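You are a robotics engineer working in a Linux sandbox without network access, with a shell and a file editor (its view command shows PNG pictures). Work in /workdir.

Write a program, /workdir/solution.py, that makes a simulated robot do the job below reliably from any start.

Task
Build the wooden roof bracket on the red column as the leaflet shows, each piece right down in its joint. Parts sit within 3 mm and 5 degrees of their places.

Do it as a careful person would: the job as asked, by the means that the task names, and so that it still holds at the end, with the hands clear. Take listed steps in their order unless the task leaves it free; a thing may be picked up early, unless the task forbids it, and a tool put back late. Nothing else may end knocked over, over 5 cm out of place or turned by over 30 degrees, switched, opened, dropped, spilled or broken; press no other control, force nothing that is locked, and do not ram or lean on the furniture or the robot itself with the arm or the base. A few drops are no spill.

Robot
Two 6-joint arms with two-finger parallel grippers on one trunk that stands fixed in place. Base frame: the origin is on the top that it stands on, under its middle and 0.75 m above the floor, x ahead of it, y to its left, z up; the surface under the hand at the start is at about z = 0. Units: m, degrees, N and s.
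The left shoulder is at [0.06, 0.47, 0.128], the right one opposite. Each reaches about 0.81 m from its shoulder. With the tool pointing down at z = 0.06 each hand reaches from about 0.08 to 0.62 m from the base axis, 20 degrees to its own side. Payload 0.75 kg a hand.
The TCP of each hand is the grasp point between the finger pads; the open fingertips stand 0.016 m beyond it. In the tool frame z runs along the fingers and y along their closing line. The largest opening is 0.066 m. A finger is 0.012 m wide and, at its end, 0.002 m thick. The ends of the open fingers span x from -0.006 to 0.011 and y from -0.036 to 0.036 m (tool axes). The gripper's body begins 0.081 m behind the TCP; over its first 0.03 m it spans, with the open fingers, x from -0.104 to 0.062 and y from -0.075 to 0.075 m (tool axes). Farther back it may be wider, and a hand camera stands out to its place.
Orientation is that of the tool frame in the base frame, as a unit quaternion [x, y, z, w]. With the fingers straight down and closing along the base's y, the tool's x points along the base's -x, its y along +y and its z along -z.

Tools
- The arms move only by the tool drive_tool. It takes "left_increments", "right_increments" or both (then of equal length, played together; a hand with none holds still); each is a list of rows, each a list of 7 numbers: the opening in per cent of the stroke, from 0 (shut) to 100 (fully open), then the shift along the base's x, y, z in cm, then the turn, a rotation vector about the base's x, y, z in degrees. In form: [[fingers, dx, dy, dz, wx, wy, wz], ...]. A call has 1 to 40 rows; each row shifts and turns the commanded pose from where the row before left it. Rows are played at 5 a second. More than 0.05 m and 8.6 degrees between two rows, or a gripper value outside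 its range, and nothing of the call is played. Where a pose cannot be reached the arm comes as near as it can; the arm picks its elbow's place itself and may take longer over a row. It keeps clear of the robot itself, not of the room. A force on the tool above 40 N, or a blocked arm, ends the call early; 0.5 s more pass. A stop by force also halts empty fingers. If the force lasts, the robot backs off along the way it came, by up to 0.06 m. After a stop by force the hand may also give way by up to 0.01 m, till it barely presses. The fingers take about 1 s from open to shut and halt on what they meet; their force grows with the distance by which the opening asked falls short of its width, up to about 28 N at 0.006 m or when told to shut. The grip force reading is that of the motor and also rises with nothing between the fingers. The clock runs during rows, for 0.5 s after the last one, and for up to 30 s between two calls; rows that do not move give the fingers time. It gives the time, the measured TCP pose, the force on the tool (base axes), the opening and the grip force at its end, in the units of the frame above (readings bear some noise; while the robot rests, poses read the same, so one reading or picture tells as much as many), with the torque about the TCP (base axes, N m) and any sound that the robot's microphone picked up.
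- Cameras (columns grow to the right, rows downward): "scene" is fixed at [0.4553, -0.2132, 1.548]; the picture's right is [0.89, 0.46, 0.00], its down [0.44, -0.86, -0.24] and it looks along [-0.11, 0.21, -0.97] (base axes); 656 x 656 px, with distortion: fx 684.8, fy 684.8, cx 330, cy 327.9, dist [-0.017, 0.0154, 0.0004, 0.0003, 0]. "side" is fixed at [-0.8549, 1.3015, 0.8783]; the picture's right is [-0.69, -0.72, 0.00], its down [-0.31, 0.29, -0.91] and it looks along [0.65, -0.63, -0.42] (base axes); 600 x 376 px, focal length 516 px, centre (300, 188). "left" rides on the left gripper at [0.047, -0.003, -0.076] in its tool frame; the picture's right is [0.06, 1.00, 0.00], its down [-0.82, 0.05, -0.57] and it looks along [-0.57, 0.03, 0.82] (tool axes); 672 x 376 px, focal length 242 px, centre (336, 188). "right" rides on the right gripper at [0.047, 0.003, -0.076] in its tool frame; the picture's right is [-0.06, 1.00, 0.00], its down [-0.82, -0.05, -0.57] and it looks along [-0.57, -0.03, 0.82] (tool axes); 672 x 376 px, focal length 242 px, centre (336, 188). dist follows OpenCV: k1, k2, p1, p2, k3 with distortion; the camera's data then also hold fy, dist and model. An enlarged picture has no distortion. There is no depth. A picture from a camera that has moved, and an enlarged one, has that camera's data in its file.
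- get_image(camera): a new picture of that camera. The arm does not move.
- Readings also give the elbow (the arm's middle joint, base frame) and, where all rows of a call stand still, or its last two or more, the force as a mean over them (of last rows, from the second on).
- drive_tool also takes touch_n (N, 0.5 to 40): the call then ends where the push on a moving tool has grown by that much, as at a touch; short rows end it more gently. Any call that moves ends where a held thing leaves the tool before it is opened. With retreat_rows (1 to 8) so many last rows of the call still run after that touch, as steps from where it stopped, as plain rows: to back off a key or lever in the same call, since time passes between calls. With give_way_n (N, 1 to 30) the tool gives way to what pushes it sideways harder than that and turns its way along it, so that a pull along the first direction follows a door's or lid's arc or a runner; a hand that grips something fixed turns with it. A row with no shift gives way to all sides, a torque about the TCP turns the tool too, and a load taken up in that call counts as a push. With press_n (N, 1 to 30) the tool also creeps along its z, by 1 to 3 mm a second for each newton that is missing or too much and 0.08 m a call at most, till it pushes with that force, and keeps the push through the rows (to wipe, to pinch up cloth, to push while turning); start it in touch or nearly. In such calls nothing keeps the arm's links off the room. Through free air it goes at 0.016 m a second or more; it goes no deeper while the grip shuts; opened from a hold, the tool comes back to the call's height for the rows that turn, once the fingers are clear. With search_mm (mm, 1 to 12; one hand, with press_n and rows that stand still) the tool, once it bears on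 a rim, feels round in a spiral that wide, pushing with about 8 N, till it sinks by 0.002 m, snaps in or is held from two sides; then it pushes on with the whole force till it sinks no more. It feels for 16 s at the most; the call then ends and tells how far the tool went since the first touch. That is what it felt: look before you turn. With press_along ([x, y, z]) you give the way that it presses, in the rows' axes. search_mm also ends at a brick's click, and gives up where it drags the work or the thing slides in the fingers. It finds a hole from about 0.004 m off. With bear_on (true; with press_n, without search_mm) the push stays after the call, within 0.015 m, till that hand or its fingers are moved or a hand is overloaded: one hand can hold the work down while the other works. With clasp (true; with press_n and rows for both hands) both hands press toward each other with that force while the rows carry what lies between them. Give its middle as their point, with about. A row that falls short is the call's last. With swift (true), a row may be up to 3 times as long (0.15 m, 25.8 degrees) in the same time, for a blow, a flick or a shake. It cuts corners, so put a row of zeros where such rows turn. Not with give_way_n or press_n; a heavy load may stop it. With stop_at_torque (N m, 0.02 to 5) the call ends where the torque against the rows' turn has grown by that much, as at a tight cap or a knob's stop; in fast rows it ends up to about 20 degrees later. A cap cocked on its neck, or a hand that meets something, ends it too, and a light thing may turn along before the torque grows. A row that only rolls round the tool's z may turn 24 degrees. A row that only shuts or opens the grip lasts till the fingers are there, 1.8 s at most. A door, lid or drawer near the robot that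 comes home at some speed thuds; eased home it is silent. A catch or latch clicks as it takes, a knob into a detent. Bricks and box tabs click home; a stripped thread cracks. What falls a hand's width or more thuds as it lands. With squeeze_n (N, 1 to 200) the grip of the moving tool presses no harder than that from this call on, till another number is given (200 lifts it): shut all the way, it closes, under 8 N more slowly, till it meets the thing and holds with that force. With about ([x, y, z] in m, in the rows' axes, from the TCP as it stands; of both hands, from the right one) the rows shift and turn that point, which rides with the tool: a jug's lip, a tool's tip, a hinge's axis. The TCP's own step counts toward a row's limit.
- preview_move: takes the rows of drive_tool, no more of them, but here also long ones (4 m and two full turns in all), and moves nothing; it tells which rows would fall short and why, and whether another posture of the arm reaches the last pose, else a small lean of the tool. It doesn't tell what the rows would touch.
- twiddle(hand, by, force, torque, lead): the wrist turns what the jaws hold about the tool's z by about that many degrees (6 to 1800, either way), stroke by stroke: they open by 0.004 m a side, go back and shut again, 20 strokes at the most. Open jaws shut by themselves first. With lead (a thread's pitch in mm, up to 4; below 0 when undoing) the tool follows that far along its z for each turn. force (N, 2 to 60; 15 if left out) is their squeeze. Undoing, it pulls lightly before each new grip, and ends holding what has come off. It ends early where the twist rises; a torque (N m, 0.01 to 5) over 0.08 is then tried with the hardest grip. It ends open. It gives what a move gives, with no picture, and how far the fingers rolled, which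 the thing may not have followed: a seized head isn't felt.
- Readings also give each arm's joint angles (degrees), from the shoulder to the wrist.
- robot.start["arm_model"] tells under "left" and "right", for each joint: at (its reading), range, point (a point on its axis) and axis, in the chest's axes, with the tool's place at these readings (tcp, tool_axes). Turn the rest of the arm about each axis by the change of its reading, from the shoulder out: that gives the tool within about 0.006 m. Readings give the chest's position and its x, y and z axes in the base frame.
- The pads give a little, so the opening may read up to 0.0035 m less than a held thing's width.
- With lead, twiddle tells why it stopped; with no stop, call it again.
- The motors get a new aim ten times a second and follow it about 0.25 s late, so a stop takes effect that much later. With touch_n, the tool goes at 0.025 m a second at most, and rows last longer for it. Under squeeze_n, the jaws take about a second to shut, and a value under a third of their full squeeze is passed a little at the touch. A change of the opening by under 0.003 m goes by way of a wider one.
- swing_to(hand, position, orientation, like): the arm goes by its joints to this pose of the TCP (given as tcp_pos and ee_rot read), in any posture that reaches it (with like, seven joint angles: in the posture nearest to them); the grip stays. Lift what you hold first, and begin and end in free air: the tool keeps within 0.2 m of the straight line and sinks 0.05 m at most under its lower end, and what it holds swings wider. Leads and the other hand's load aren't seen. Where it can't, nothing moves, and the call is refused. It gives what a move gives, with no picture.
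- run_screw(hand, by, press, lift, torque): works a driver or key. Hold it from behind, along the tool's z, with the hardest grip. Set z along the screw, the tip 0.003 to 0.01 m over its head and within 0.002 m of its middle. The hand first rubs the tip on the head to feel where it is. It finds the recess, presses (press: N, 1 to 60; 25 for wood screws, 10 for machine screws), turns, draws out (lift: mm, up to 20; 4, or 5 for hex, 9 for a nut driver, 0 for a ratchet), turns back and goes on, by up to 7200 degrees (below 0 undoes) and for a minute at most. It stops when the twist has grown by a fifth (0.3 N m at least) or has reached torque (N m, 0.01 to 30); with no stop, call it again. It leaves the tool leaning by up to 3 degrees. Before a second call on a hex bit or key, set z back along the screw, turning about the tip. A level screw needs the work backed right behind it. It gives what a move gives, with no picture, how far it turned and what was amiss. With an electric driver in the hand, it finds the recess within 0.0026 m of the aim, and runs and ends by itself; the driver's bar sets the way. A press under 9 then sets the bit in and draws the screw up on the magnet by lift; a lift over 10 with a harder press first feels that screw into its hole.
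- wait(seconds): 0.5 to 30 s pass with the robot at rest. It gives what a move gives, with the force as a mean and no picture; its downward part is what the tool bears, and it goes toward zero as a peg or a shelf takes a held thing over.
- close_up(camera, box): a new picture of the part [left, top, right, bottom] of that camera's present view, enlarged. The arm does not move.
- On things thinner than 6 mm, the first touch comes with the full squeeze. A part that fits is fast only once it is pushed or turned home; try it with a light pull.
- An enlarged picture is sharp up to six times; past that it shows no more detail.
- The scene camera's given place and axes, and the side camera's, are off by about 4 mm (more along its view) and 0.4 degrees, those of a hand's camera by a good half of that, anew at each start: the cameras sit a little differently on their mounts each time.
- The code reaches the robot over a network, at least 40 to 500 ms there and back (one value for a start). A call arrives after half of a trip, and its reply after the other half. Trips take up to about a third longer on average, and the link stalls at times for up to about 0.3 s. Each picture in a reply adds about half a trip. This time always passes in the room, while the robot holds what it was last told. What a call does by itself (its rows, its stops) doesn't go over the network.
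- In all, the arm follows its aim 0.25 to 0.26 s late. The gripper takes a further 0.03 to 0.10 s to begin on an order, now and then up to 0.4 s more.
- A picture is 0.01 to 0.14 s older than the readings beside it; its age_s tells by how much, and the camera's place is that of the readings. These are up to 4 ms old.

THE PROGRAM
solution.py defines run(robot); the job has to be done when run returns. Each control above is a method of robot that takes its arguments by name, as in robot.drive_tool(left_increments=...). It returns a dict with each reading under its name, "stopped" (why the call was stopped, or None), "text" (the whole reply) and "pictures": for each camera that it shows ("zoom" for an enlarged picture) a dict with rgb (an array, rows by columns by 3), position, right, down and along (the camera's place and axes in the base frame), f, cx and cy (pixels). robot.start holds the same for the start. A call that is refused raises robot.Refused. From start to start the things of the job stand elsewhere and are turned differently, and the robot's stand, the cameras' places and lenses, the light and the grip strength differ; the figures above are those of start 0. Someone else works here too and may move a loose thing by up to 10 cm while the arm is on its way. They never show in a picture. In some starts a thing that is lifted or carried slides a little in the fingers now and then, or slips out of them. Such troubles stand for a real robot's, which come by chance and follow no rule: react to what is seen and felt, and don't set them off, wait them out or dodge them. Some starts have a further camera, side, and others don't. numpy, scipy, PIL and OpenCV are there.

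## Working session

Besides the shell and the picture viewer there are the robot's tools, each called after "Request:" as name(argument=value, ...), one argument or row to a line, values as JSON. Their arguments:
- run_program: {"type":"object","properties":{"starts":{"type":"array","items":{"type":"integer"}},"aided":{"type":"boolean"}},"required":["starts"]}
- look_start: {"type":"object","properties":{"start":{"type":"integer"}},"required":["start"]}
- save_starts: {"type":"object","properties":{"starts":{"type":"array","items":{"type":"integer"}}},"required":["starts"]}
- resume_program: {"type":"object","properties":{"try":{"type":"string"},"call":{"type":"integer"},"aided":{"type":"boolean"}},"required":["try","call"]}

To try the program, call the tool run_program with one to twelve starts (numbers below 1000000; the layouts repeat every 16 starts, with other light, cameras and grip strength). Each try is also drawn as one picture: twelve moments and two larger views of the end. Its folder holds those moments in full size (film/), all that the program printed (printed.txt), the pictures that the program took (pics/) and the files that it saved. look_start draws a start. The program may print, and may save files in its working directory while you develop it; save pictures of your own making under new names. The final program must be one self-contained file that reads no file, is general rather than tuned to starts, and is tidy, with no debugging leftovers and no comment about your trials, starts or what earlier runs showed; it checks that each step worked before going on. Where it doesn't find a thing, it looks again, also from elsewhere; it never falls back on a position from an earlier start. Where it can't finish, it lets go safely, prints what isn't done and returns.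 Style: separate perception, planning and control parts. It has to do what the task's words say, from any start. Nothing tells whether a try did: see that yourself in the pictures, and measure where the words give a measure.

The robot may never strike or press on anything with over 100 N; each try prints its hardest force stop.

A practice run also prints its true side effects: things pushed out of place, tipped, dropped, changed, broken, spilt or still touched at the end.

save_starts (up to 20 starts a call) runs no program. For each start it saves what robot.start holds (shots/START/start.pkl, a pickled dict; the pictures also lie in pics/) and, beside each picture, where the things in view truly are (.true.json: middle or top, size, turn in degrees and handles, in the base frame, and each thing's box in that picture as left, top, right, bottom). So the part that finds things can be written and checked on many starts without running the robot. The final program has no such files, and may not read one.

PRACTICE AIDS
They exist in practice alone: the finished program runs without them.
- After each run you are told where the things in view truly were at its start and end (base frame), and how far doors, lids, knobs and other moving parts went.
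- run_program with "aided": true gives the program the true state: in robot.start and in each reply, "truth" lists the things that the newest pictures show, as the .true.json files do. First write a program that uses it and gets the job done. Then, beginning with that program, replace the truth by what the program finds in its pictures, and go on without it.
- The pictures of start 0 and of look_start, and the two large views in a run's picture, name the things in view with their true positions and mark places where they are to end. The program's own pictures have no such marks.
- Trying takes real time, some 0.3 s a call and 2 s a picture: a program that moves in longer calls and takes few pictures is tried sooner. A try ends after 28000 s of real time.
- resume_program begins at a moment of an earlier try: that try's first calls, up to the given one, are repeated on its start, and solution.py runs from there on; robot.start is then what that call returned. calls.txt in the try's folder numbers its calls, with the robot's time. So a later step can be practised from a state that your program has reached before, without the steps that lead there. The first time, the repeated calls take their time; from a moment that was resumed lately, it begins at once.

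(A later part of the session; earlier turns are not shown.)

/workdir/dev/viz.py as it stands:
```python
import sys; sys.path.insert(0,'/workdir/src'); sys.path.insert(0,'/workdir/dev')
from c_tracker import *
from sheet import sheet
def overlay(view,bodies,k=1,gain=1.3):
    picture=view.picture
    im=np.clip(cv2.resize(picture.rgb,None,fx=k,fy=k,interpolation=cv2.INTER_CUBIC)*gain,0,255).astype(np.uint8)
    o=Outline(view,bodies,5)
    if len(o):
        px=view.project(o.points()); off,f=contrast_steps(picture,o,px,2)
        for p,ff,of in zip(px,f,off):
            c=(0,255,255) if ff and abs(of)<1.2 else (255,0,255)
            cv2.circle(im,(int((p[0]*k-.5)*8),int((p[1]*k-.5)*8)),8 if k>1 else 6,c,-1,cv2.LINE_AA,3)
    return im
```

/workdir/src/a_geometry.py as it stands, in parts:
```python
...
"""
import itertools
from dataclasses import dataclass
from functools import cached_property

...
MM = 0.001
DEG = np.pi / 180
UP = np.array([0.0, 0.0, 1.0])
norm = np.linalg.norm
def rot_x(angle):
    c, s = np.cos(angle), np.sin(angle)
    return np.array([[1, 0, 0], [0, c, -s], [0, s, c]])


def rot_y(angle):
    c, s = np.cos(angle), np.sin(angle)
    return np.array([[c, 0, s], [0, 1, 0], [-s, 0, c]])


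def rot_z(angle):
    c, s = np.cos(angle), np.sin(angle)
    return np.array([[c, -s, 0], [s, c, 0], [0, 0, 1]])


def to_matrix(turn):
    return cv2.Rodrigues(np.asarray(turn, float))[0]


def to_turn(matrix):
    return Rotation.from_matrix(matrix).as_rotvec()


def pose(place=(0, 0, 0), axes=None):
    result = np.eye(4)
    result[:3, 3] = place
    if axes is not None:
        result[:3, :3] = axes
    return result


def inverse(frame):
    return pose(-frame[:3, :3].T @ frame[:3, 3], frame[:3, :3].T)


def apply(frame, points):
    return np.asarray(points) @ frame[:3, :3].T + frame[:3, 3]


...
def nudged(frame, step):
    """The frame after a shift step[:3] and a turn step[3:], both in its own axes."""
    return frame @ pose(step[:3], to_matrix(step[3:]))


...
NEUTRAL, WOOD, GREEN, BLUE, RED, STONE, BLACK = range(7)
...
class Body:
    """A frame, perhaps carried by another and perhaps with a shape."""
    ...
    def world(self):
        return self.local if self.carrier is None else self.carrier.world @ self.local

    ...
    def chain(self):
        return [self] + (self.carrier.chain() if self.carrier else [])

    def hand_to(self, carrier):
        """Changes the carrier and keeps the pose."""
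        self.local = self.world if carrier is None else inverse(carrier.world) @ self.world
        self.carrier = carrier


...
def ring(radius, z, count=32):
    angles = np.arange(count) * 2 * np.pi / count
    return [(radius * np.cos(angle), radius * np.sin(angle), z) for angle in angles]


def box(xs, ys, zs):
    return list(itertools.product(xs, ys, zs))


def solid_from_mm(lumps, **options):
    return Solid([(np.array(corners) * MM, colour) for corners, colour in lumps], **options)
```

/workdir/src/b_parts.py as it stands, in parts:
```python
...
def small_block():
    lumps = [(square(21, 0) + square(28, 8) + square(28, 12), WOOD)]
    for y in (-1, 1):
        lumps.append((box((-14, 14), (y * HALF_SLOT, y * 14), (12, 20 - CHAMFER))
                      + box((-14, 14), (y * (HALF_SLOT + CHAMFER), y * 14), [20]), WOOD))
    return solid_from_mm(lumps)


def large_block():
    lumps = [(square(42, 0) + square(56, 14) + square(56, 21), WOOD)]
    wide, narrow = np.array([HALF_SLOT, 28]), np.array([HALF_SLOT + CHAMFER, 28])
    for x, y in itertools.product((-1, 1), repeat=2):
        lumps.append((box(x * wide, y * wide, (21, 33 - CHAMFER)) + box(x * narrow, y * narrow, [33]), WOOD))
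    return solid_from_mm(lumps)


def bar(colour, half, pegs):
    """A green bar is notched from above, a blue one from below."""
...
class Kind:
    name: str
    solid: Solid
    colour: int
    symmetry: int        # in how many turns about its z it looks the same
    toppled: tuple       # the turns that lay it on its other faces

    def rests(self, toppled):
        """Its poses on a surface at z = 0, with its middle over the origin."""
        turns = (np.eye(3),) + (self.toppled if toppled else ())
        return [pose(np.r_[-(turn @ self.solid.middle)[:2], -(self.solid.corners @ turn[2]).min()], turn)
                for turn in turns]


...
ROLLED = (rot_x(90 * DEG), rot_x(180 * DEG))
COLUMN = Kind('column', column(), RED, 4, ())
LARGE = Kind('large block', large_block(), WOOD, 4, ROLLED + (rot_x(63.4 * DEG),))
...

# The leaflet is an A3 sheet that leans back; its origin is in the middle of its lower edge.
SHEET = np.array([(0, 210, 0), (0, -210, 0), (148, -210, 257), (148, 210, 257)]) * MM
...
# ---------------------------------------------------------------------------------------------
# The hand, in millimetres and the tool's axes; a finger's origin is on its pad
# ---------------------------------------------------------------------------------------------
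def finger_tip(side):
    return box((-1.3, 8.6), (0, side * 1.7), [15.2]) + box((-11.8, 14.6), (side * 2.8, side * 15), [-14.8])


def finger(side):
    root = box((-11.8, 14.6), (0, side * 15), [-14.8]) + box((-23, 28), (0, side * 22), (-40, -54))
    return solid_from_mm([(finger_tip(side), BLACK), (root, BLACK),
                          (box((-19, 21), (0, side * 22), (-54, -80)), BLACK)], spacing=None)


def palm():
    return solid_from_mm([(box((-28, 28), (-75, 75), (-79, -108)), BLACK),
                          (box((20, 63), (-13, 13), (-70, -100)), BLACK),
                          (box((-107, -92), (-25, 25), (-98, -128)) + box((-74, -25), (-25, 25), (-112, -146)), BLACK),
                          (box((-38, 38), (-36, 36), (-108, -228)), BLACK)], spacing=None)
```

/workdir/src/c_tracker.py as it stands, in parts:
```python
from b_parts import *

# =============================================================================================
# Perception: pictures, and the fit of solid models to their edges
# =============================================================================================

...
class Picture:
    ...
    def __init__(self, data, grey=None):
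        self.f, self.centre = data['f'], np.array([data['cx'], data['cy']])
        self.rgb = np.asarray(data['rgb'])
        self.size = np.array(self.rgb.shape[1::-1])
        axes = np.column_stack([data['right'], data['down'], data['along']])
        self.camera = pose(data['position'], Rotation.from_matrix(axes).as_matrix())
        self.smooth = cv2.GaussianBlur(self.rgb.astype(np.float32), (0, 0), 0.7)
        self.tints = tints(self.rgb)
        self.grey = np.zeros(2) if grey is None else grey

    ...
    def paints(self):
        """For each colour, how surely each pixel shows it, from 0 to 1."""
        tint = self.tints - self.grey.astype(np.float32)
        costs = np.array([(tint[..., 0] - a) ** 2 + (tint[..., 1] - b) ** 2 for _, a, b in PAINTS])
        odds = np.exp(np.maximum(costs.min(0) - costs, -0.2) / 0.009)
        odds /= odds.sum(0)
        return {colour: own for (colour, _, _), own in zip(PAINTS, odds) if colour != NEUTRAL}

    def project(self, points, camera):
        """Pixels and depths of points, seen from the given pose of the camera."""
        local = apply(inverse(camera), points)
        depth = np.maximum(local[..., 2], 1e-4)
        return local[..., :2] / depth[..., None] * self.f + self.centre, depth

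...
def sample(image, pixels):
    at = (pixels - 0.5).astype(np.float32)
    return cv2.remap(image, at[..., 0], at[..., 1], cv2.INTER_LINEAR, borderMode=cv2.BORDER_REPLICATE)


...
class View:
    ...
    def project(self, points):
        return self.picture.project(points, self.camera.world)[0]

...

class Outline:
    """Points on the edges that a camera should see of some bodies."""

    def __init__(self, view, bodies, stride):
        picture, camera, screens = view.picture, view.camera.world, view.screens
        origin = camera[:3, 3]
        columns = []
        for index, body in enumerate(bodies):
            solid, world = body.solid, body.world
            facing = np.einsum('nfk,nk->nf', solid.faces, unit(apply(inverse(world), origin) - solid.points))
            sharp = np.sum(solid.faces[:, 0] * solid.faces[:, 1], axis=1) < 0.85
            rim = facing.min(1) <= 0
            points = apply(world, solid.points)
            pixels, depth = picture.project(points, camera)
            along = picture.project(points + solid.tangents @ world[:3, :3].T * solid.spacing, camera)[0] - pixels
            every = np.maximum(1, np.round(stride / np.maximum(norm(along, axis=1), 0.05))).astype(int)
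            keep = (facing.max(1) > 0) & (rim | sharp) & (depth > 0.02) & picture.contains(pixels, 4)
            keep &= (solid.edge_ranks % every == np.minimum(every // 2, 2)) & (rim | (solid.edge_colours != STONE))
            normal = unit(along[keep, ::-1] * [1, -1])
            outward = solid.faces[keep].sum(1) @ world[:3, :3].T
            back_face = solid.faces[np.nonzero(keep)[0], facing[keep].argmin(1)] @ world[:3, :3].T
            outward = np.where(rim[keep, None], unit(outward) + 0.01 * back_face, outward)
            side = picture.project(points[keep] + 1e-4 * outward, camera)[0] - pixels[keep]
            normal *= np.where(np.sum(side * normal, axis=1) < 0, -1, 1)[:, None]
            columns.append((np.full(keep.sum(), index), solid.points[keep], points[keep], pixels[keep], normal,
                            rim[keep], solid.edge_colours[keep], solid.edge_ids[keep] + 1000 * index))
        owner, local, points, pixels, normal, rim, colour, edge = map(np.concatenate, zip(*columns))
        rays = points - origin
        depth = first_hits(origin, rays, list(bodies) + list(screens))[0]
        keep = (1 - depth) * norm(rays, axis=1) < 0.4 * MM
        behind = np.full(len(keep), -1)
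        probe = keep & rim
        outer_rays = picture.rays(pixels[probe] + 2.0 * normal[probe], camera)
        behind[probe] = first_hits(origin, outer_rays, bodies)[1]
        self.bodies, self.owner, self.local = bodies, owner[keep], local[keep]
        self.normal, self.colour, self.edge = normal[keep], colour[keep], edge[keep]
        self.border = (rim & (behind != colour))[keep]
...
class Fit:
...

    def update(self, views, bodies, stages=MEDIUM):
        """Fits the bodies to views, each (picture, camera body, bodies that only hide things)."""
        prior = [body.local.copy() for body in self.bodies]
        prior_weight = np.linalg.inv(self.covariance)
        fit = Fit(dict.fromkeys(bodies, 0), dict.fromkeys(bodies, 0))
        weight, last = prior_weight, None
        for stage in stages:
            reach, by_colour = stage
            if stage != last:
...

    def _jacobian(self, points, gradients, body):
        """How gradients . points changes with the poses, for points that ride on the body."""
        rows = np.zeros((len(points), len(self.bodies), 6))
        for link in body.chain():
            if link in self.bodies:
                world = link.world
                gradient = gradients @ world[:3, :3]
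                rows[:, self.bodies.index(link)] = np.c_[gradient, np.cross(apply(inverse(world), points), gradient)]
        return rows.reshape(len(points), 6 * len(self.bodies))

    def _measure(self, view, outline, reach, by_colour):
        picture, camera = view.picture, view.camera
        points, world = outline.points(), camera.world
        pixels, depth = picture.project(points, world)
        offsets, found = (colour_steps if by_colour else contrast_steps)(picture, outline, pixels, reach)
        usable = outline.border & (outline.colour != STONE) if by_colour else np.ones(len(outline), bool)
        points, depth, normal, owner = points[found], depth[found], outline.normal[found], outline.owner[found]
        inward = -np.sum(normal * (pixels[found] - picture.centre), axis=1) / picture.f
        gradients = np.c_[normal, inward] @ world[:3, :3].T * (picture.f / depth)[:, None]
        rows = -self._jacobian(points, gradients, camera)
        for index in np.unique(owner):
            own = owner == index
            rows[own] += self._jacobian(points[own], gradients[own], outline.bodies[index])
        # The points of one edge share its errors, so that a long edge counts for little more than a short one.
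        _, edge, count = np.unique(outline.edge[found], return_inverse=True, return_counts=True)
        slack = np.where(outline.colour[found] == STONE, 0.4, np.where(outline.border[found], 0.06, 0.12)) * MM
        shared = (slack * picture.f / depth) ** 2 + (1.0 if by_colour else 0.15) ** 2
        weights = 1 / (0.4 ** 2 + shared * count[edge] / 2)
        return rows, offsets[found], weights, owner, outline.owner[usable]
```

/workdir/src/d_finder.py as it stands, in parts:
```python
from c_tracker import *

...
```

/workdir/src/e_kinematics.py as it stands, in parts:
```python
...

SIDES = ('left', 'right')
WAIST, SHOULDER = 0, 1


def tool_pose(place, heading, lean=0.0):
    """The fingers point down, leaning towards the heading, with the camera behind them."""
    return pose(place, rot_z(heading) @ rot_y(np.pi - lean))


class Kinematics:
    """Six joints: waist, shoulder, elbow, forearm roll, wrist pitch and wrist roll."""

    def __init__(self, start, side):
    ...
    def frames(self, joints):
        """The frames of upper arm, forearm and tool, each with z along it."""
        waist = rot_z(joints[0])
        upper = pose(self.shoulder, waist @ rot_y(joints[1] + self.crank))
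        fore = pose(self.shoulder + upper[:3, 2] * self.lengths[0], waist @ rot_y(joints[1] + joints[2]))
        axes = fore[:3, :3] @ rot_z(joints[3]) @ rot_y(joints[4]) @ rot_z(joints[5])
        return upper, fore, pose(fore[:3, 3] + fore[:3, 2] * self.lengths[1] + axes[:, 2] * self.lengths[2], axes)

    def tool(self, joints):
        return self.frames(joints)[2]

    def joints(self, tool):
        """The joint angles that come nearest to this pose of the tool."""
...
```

View /tmp/a.png

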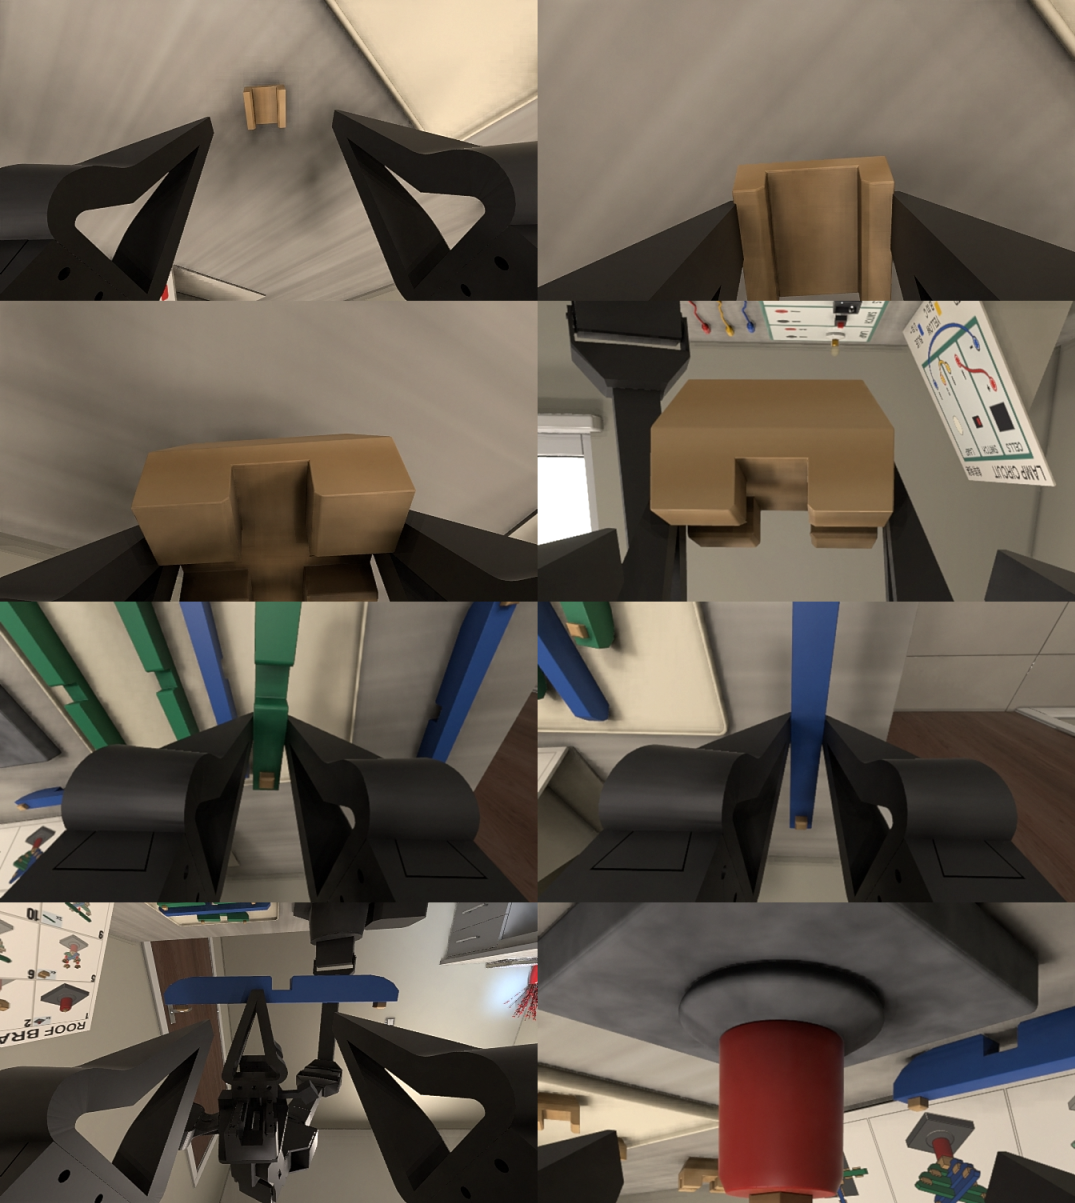

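```bash
cd /workdir/src; mv c_tracker.py d_tracker.py; mv d_finder.py e_finder.py; mv e_kinematics.py c_model.py
python3 - <<'E'
import re
t=open('d_tracker.py').read()
t=t.replace('from b_parts import *','from c_model import *')
a=t.index('    def update(self, views'); b=t.index('    def _jacobian(self')
t=t[:a]+t[b:]
t=t.replace("(rim | (solid.edge_colours != STONE))","(rim | (solid.edge_colours < STONE))")
t=t.replace("""class Outline:
    \"\"\"Points on the edges that a camera should see of some bodies.\"\"\"

    def __init__(self, view, bodies, stride):
        picture, camera, screens = view.picture, view.camera.world, view.screens
""","""class Outline:
    \"\"\"Points on the edges that a camera should see of some bodies.\"\"\"

    def __init__(self, view, bodies, stride):
        picture, camera = view.picture, view.camera.world
""").replace("list(bodies) + list(screens))[0]","bodies + view.screens)[0]")
t=t.replace("outline.border & (outline.colour != STONE) if by_colour","outline.border & (outline.colour < STONE) if by_colour")
t+='''

def register(mover, views, bodies, reach):
    """Shifts a body, and all that it carries, to where the colours' borders best match the pictures."""
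    steps = np.linspace(-reach, reach, 13)
    shifts = np.array(box(steps, steps, steps))
    scores = np.ones(len(shifts))
    for view in views:
        outline = Outline(view, bodies, 20)
        signs = np.array([(mover in body.chain()) - (mover in view.camera.chain()) for body in bodies])[outline.owner]
        for colour, paint in view.picture.paints.items():
            own = outline.border & (outline.colour == colour) & (signs != 0)
            if own.any():
                points = outline.points()[own] + shifts[:, None] * signs[own, None]
                pixels, depth = view.picture.project(points, view.camera.world)
                across = outline.normal[own] * (reach / 7 * view.picture.f / depth)[..., None]
                scores += np.sum(sample(paint, pixels - across) - sample(paint, pixels + across), axis=1)
    best = shifts[np.argmax(scores * (1 - 0.25 * np.sum(shifts ** 2, axis=1) / reach ** 2))]
    mover.local = nudged(mover.local, np.r_[best @ mover.world[:3, :3], 0, 0, 0])
'''
open('d_tracker.py','w').write(t)

t=open('b_parts.py').read()
t=t.replace('''    toppled: tuple       # the turns that lay it on its other faces
''','''    toppled: tuple = ()  # the turns that lay it on its other faces
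    pinch: float = 0.0   # how high the pads grip it
    spots: tuple = (0,)  # where along it they may grip

    @property
    def width(self):
        return 2 * self.solid.high[1]

    @property
    def is_bar(self):
        return self.solid.high[0] > 2 * self.width

    def alike(self, frame):
        """The poses in which it looks as it does in this one."""
        return [frame @ pose(axes=rot_z(2 * np.pi * turn / self.symmetry)) for turn in range(self.symmetry)]
''')
a=t.index("COLUMN = Kind("); b=t.index("# The leaflet is an A3")
t=t[:a]+'''COLUMN = Kind('column', column(), RED, 4)
LARGE = Kind('large block', large_block(), WOOD, 4, ROLLED + (rot_x(63.4 * DEG),), 16 * MM)
SMALL = Kind('small block', small_block(), WOOD, 2,
             ROLLED + (rot_x(66.4 * DEG), rot_y(90 * DEG), rot_y(66.4 * DEG)), 13.5 * MM)
BARS = [[Kind(name.format(word), bar(colour, half, pegs), colour, 2, ROLLED, 12 * MM, np.array(spots) * MM)
         for word, colour in (('green', GREEN), ('blue', BLUE))]
        for name, half, pegs, spots in (('short {} arm', 62, True, (-43, 43)),
                                        ('long {} arm', 100, True, (-23, 23, -80, 80)),
                                        ('{} beam', 122, False, (-28, 28, -55, 55)))]

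'''+t[b:]
a=t.index("def finger(side):")
t=t[:a]+'''def finger(side):
    root = box((-11.8, 14.6), (0, side * 15), [-14.8]) + box((-23, 28), (0, side * 22), (-40, -54))
    return [(finger_tip(side), BLACK), (root, BLACK), (box((-19, 21), (0, side * 22), (-54, -80)), BLACK)]


def hulk(*lumps):
    """A solid that is only to be kept clear of."""
    return solid_from_mm([(corners, BLACK) for corners in lumps], spacing=None)


STROKE = 66 * MM
FINGERS = {side: solid_from_mm(finger(side), spacing=None) for side in (-1, 1)}
PALM = hulk(box((-28, 28), (-75, 75), (-79, -108)), box((20, 63), (-13, 13), (-70, -100)),
            box((-107, -92), (-25, 25), (-98, -128)) + box((-74, -25), (-25, 25), (-112, -146)),
            box((-38, 38), (-36, 36), (-108, -245)))
LINK = hulk(box((-35, 35), (-40, 40), (-30, 310)))
ARM_BASE = hulk(ring(105, 0, 8) + ring(105, 25, 8), ring(72, 0, 8) + ring(72, 150, 8))
POLE = hulk(ring(45, 0, 8) + ring(36, 70, 8), ring(22, 0, 8) + ring(22, 700, 8))
# What lies beyond the work area is not known, so the hands stay above it.
OUTSKIRTS = hulk(box((-300, 800), (-1300, -620), (0, 150)), box((-300, 800), (850, 1300), (0, 150)),
                 box((760, 900), (-1300, 1300), (0, 900)))
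'''
t=t.replace('''# The hand, in millimetres and the tool's axes; a finger's origin is on its pad''','''# The robot, in millimetres; the hand in the tool's axes, a finger with its origin on its pad''')
open('b_parts.py','w').write(t)

t=open('c_model.py').read()
t=t.replace('from c_tracker import *','from b_parts import *').replace('''# =============================================================================================
# Planning: the arms' kinematics
# =============================================================================================''','''# =============================================================================================
# Model: what is known of the arms and of the work
# =============================================================================================''')
t+='''

def camera_pose(data):
    axes = np.column_stack([data['right'], data['down'], data['along']])
    return pose(data['position'], Rotation.from_matrix(axes).as_matrix())


class Hand:
    """One arm. Its tool truly is off the readings by a drift and a twist, which the looks find."""

    def __init__(self, start, side):
        self.side, self.kinematics = side, Kinematics(start, side)
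        self.outward = 1 if side == 'left' else -1
        self.drift, self.twist, self.sightings = np.zeros(3), np.zeros(3), []
        self.tool = Body(np.eye(4))
        self.fingers = {sign: Body(np.eye(4), solid, self.tool) for sign, solid in FINGERS.items()}
        self.palm = Body(np.eye(4), PALM, self.tool)
        self.links = [Body(np.eye(4), LINK), Body(np.eye(4), LINK)]
        self.base = Body(pose(self.kinematics.shoulder * [1, 1, 0]), ARM_BASE)
        self.held = None
        self.read(start)
        self.mount = inverse(self.reading) @ camera_pose(start['pictures'][side])
        self.camera = Body(self.mount, carrier=self.tool)

    @property
    def bodies(self):
        return [*self.fingers.values(), self.palm, *self.links]

    def read(self, reply):
        self.opening = reply[self.side + '_grip_width']
        for sign, body in self.fingers.items():
            body.local = pose((0, sign * self.opening / 2, 0))
        self.stand_at(pose(reply[self.side + '_tcp_pos'], Rotation.from_quat(reply[self.side + '_ee_rot']).as_matrix()))

    def stand_at(self, reading):
        self.reading, self.joints = reading, self.kinematics.joints(reading)
        self.tool.local = self.corrected(reading)
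        self.links[0].local, self.links[1].local, _ = self.kinematics.frames(self.joints)

    def corrected(self, reading):
        return pose(reading[:3, 3] + self.drift, reading[:3, :3] @ to_matrix(self.twist))

    def tool_at(self, joints):
        return self.corrected(self.kinematics.tool(joints))

    def joints_for(self, tool):
        return self.kinematics.joints(pose(tool[:3, 3] - self.drift, tool[:3, :3] @ to_matrix(-self.twist)))

    def note_sighting(self):
        """Takes drift and twist from the tool's fitted pose."""
        self.drift = self.tool.local[:3, 3] - self.reading[:3, 3]
        self.twist = to_turn(self.reading[:3, :3].T @ self.tool.local[:3, :3])
        self.sightings = [(joints, error) for joints, error in self.sightings if norm(joints - self.joints) > 0.15]
        self.sightings.append((self.joints, np.r_[self.drift, self.twist]))

    def recall(self, joints):
        """Takes drift and twist from the sightings in postures like this one."""
        if self.sightings:
            postures, errors = map(np.array, zip(*self.sightings))
            weights = 1 / (0.3 + norm((postures - joints) * [2, 2, 2, 1, 1, 0.5], axis=1)) ** 3
            self.drift, self.twist = np.split(np.average(errors, axis=0, weights=weights), 2)
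            self.stand_at(self.reading)

    def take(self, piece):
        piece.hand_to(self.tool)
        self.held = piece

    def give_up(self):
        piece, self.held = self.held, None
        piece.hand_to(None)
        return piece


@dataclass(eq=False)
class Seat:
    """The place of one piece in the bracket."""
    kind: Kind
    nominal: np.ndarray          # its pose in the column's frame
    carrier: 'Seat' = None       # the seat that it moves with
    guides: tuple = ()           # the seats whose pieces it has to meet
    gates: tuple = ()            # how high above its place it enters a joint
    play: tuple = (0, 0, 0)      # how far it may stray: along, across and in yaw
    piece: Piece = None

    @property
    def home(self):
        return inverse(self.carrier.nominal) @ self.nominal

    def target(self):
        """Where the piece belongs, given where its guides really are."""
        marks = np.array(box(*[(-8 * MM, 8 * MM)] * 3))
        ideal = np.vstack([apply(inverse(self.nominal) @ guide.nominal, marks) for guide in self.guides])
        real = np.vstack([apply(guide.piece.world, marks) for guide in self.guides])
        axes = Rotation.align_vectors(real - real.mean(0), ideal - ideal.mean(0))[0].as_matrix()
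        return pose(real.mean(0) - axes @ ideal.mean(0), axes)


def leaflet_seats():
    """The column's seat, then those of the pieces in the leaflet's order. Green lies along x."""
    column = Seat(COLUMN, np.eye(4))
    large = Seat(LARGE, pose(85 * MM * UP), column, (column,), (9 * MM,), (0.25 * MM, 0.25 * MM, 1.5 * DEG))
    seats, under, carriers = [column, large], (large,), (large, large)
    for tier, kinds in enumerate(BARS):
        level, ears, play = (106 + 34 * tier) * MM, 8 * MM if tier else 12 * MM, (0.8 * MM, 0.35 * MM, 0.5 * DEG)
        green = Seat(kinds[0], pose(level * UP), carriers[0], under, (ears,), play)
        blue = Seat(kinds[1], pose(level * UP, rot_z(90 * DEG)), carriers[1], under + (green,) * len(under),
                    (22 * MM, max(ears, 11 * MM)), play)
        carriers = (green, blue)
        under = tuple(Seat(SMALL, arm.nominal @ pose((end * (arm.kind.solid.high[0] - 11 * MM), 0, 22 * MM)),
                           arm, (arm,), (6 * MM,), (0.25 * MM, 0.25 * MM, 2 * DEG))
                      for arm in carriers for end in (-1, 1) if kinds is not BARS[-1])
        seats += carriers + under
    return seats


class Site:
    """The hands, the bracket as far as it stands, and the pieces that lie about."""

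    def __init__(self, start):
        self.hands = [Hand(start, side) for side in SIDES]
        self.seats = leaflet_seats()
        self.loose = []
        self.leaflet = None
        self.fixtures = [Body(np.eye(4), POLE)] + [hand.base for hand in self.hands]
        self.rough = np.ones(AREA.shape[:2], np.float32)  # 0 where the table was seen to be bare and even

    @property
    def column(self):
        return self.seats[0].piece

    @property
    def built(self):
        return [seat.piece for seat in self.seats if seat.piece]

    @property
    def held(self):
        return [hand.held for hand in self.hands if hand.held]

    def other(self, hand):
        return self.hands[1 - self.hands.index(hand)]

    def missing(self):
        """The kinds of the pieces that are still needed and whose places are not known."""
        needed = Counter(seat.kind for seat in self.seats if not seat.piece)
        return needed - Counter(piece.kind for piece in self.loose + self.held)

    def screens(self):
        """What may hide the pieces."""
        return self.fixtures + [body for hand in self.hands for body in hand.bodies]
'''
t=t.replace('''SIDES = ('left', 'right')
WAIST, SHOULDER = 0, 1
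''','''SIDES = ('left', 'right')
WAIST, SHOULDER = 0, 1

# Maps of the table have one cell for each point of AREA.
AREA_LOW, AREA_HIGH = np.array([-0.06, -0.62]), np.array([0.74, 0.82])
CELL = 2 * MM
AREA = np.stack(np.meshgrid(*(np.arange(a, b, CELL) for a, b in zip(AREA_LOW, AREA_HIGH)), indexing='ij'), axis=-1)


def to_cells(points):
    return (np.asarray(points)[..., :2] - AREA_LOW) / CELL
''')
open('c_model.py','w').write(t)
t=open('a_geometry.py').read()
t=t.replace("import itertools\n","import itertools\nfrom collections import Counter\n")
open('a_geometry.py','w').write(t)
t=open('d_tracker.py').read()
t=t.replace("""        axes = np.column_stack([data['right'], data['down'], data['along']])
        self.camera = pose(data['position'], Rotation.from_matrix(axes).as_matrix())
""","""        self.camera = camera_pose(data)
""")
open('d_tracker.py','w').write(t)
E
cd /workdir; sed -i 's/from c_tracker import/from d_tracker import/' dev/viz.py
python3 - <<'E'
import sys,pickle; sys.path.insert(0,'src')
from d_tracker import *
d=pickle.load(open('shots/1/start.pkl','rb'))
print({k:v for k,v in d['pictures']['left'].items() if k!='rgb'}); print({k:v for k,v in d['pictures']['scene'].items() if k!='rgb'}); print(d['left_tcp_pos'],d['left_ee_rot'])
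S=Site(d); h=S.hands[0]; print(h.kinematics.limits/DEG,h.kinematics.lengths,h.kinematics.crank/DEG,h.joints/DEG,d['left_joint angles'])
print([len(s.skin) for s in (FINGERS[1],PALM,LINK,SMALL.solid,LARGE.solid,BARS[2][0].solid)])
print([(s.kind.name,np.round(s.nominal[:3,3]/MM)) for s in S.seats])
E
```

```text
{'position': array([0.2466, 0.4083, 0.3946]), 'right': array([-0.0604,  0.9982,  0.0041]), 'down': array([0.8227, 0.0475, 0.5664]), 'along': array([ 0.5651,  0.0376, -0.8241]), 'f': 241.6, 'cx': 336.0, 'cy': 188.0, 'age_s': 0.085}
{'position': array([-0.2442, -0.0215,  1.1612]), 'right': array([ 0.045, -0.999,  0.   ]), 'down': array([-0.9452, -0.0426, -0.3238]), 'along': array([ 0.3235,  0.0146, -0.9461]), 'f': 521.1, 'cx': 330.0, 'cy': 327.9, 'fy': 521.1, 'dist': array([-0.017 ,  0.0154,  0.0004,  0.0003,  0.    ]), 'model': 'radial', 'age_s': 0.089}
[0.2931, 0.4114, 0.318] [0.0, 1.0, 0.001, -0.004]
[[-170.          170.        ]
 [ -99.           65.        ]
 [  26.23245313  173.        ]
 [-170.          170.        ]
 [  12.          121.        ]
 [-170.          170.        ]] [0.30591916 0.30000548 0.19971042] 11.232453125670215 [-1.41338521e+01 -1.97012687e+01  9.28196493e+01 -8.43273863e-04
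  1.07354089e+02 -1.41341004e+01] [14.1, -19.7, 0.0, 92.8, 0.0, 107.5, 14.1]
[279, 485, 483, 286, 502, 324]
[('column', array([0., 0., 0.])), ('large block', array([ 0.,  0., 85.])), ('short green arm', array([  0.,   0., 106.])), ('short blue arm', array([  0.,   0., 106.])), ('small block', array([-51.,   0., 128.])), ('small block', array([ 51.,   0., 128.])), ('small block', array([ -0., -51., 128.])), ('small block', array([  0.,  51., 128.])), ('long green arm', array([  0.,   0., 140.])), ('long blue arm', array([  0.,   0., 140.])), ('small block', array([-89.,   0., 162.])), ('small block', array([ 89.,   0., 162.])), ('small block', array([ -0., -89., 162.])), ('small block', array([  0.,  89., 162.])), ('green beam', array([  0.,   0., 174.])), ('blue beam', array([  0.,   0., 174.]))]
```

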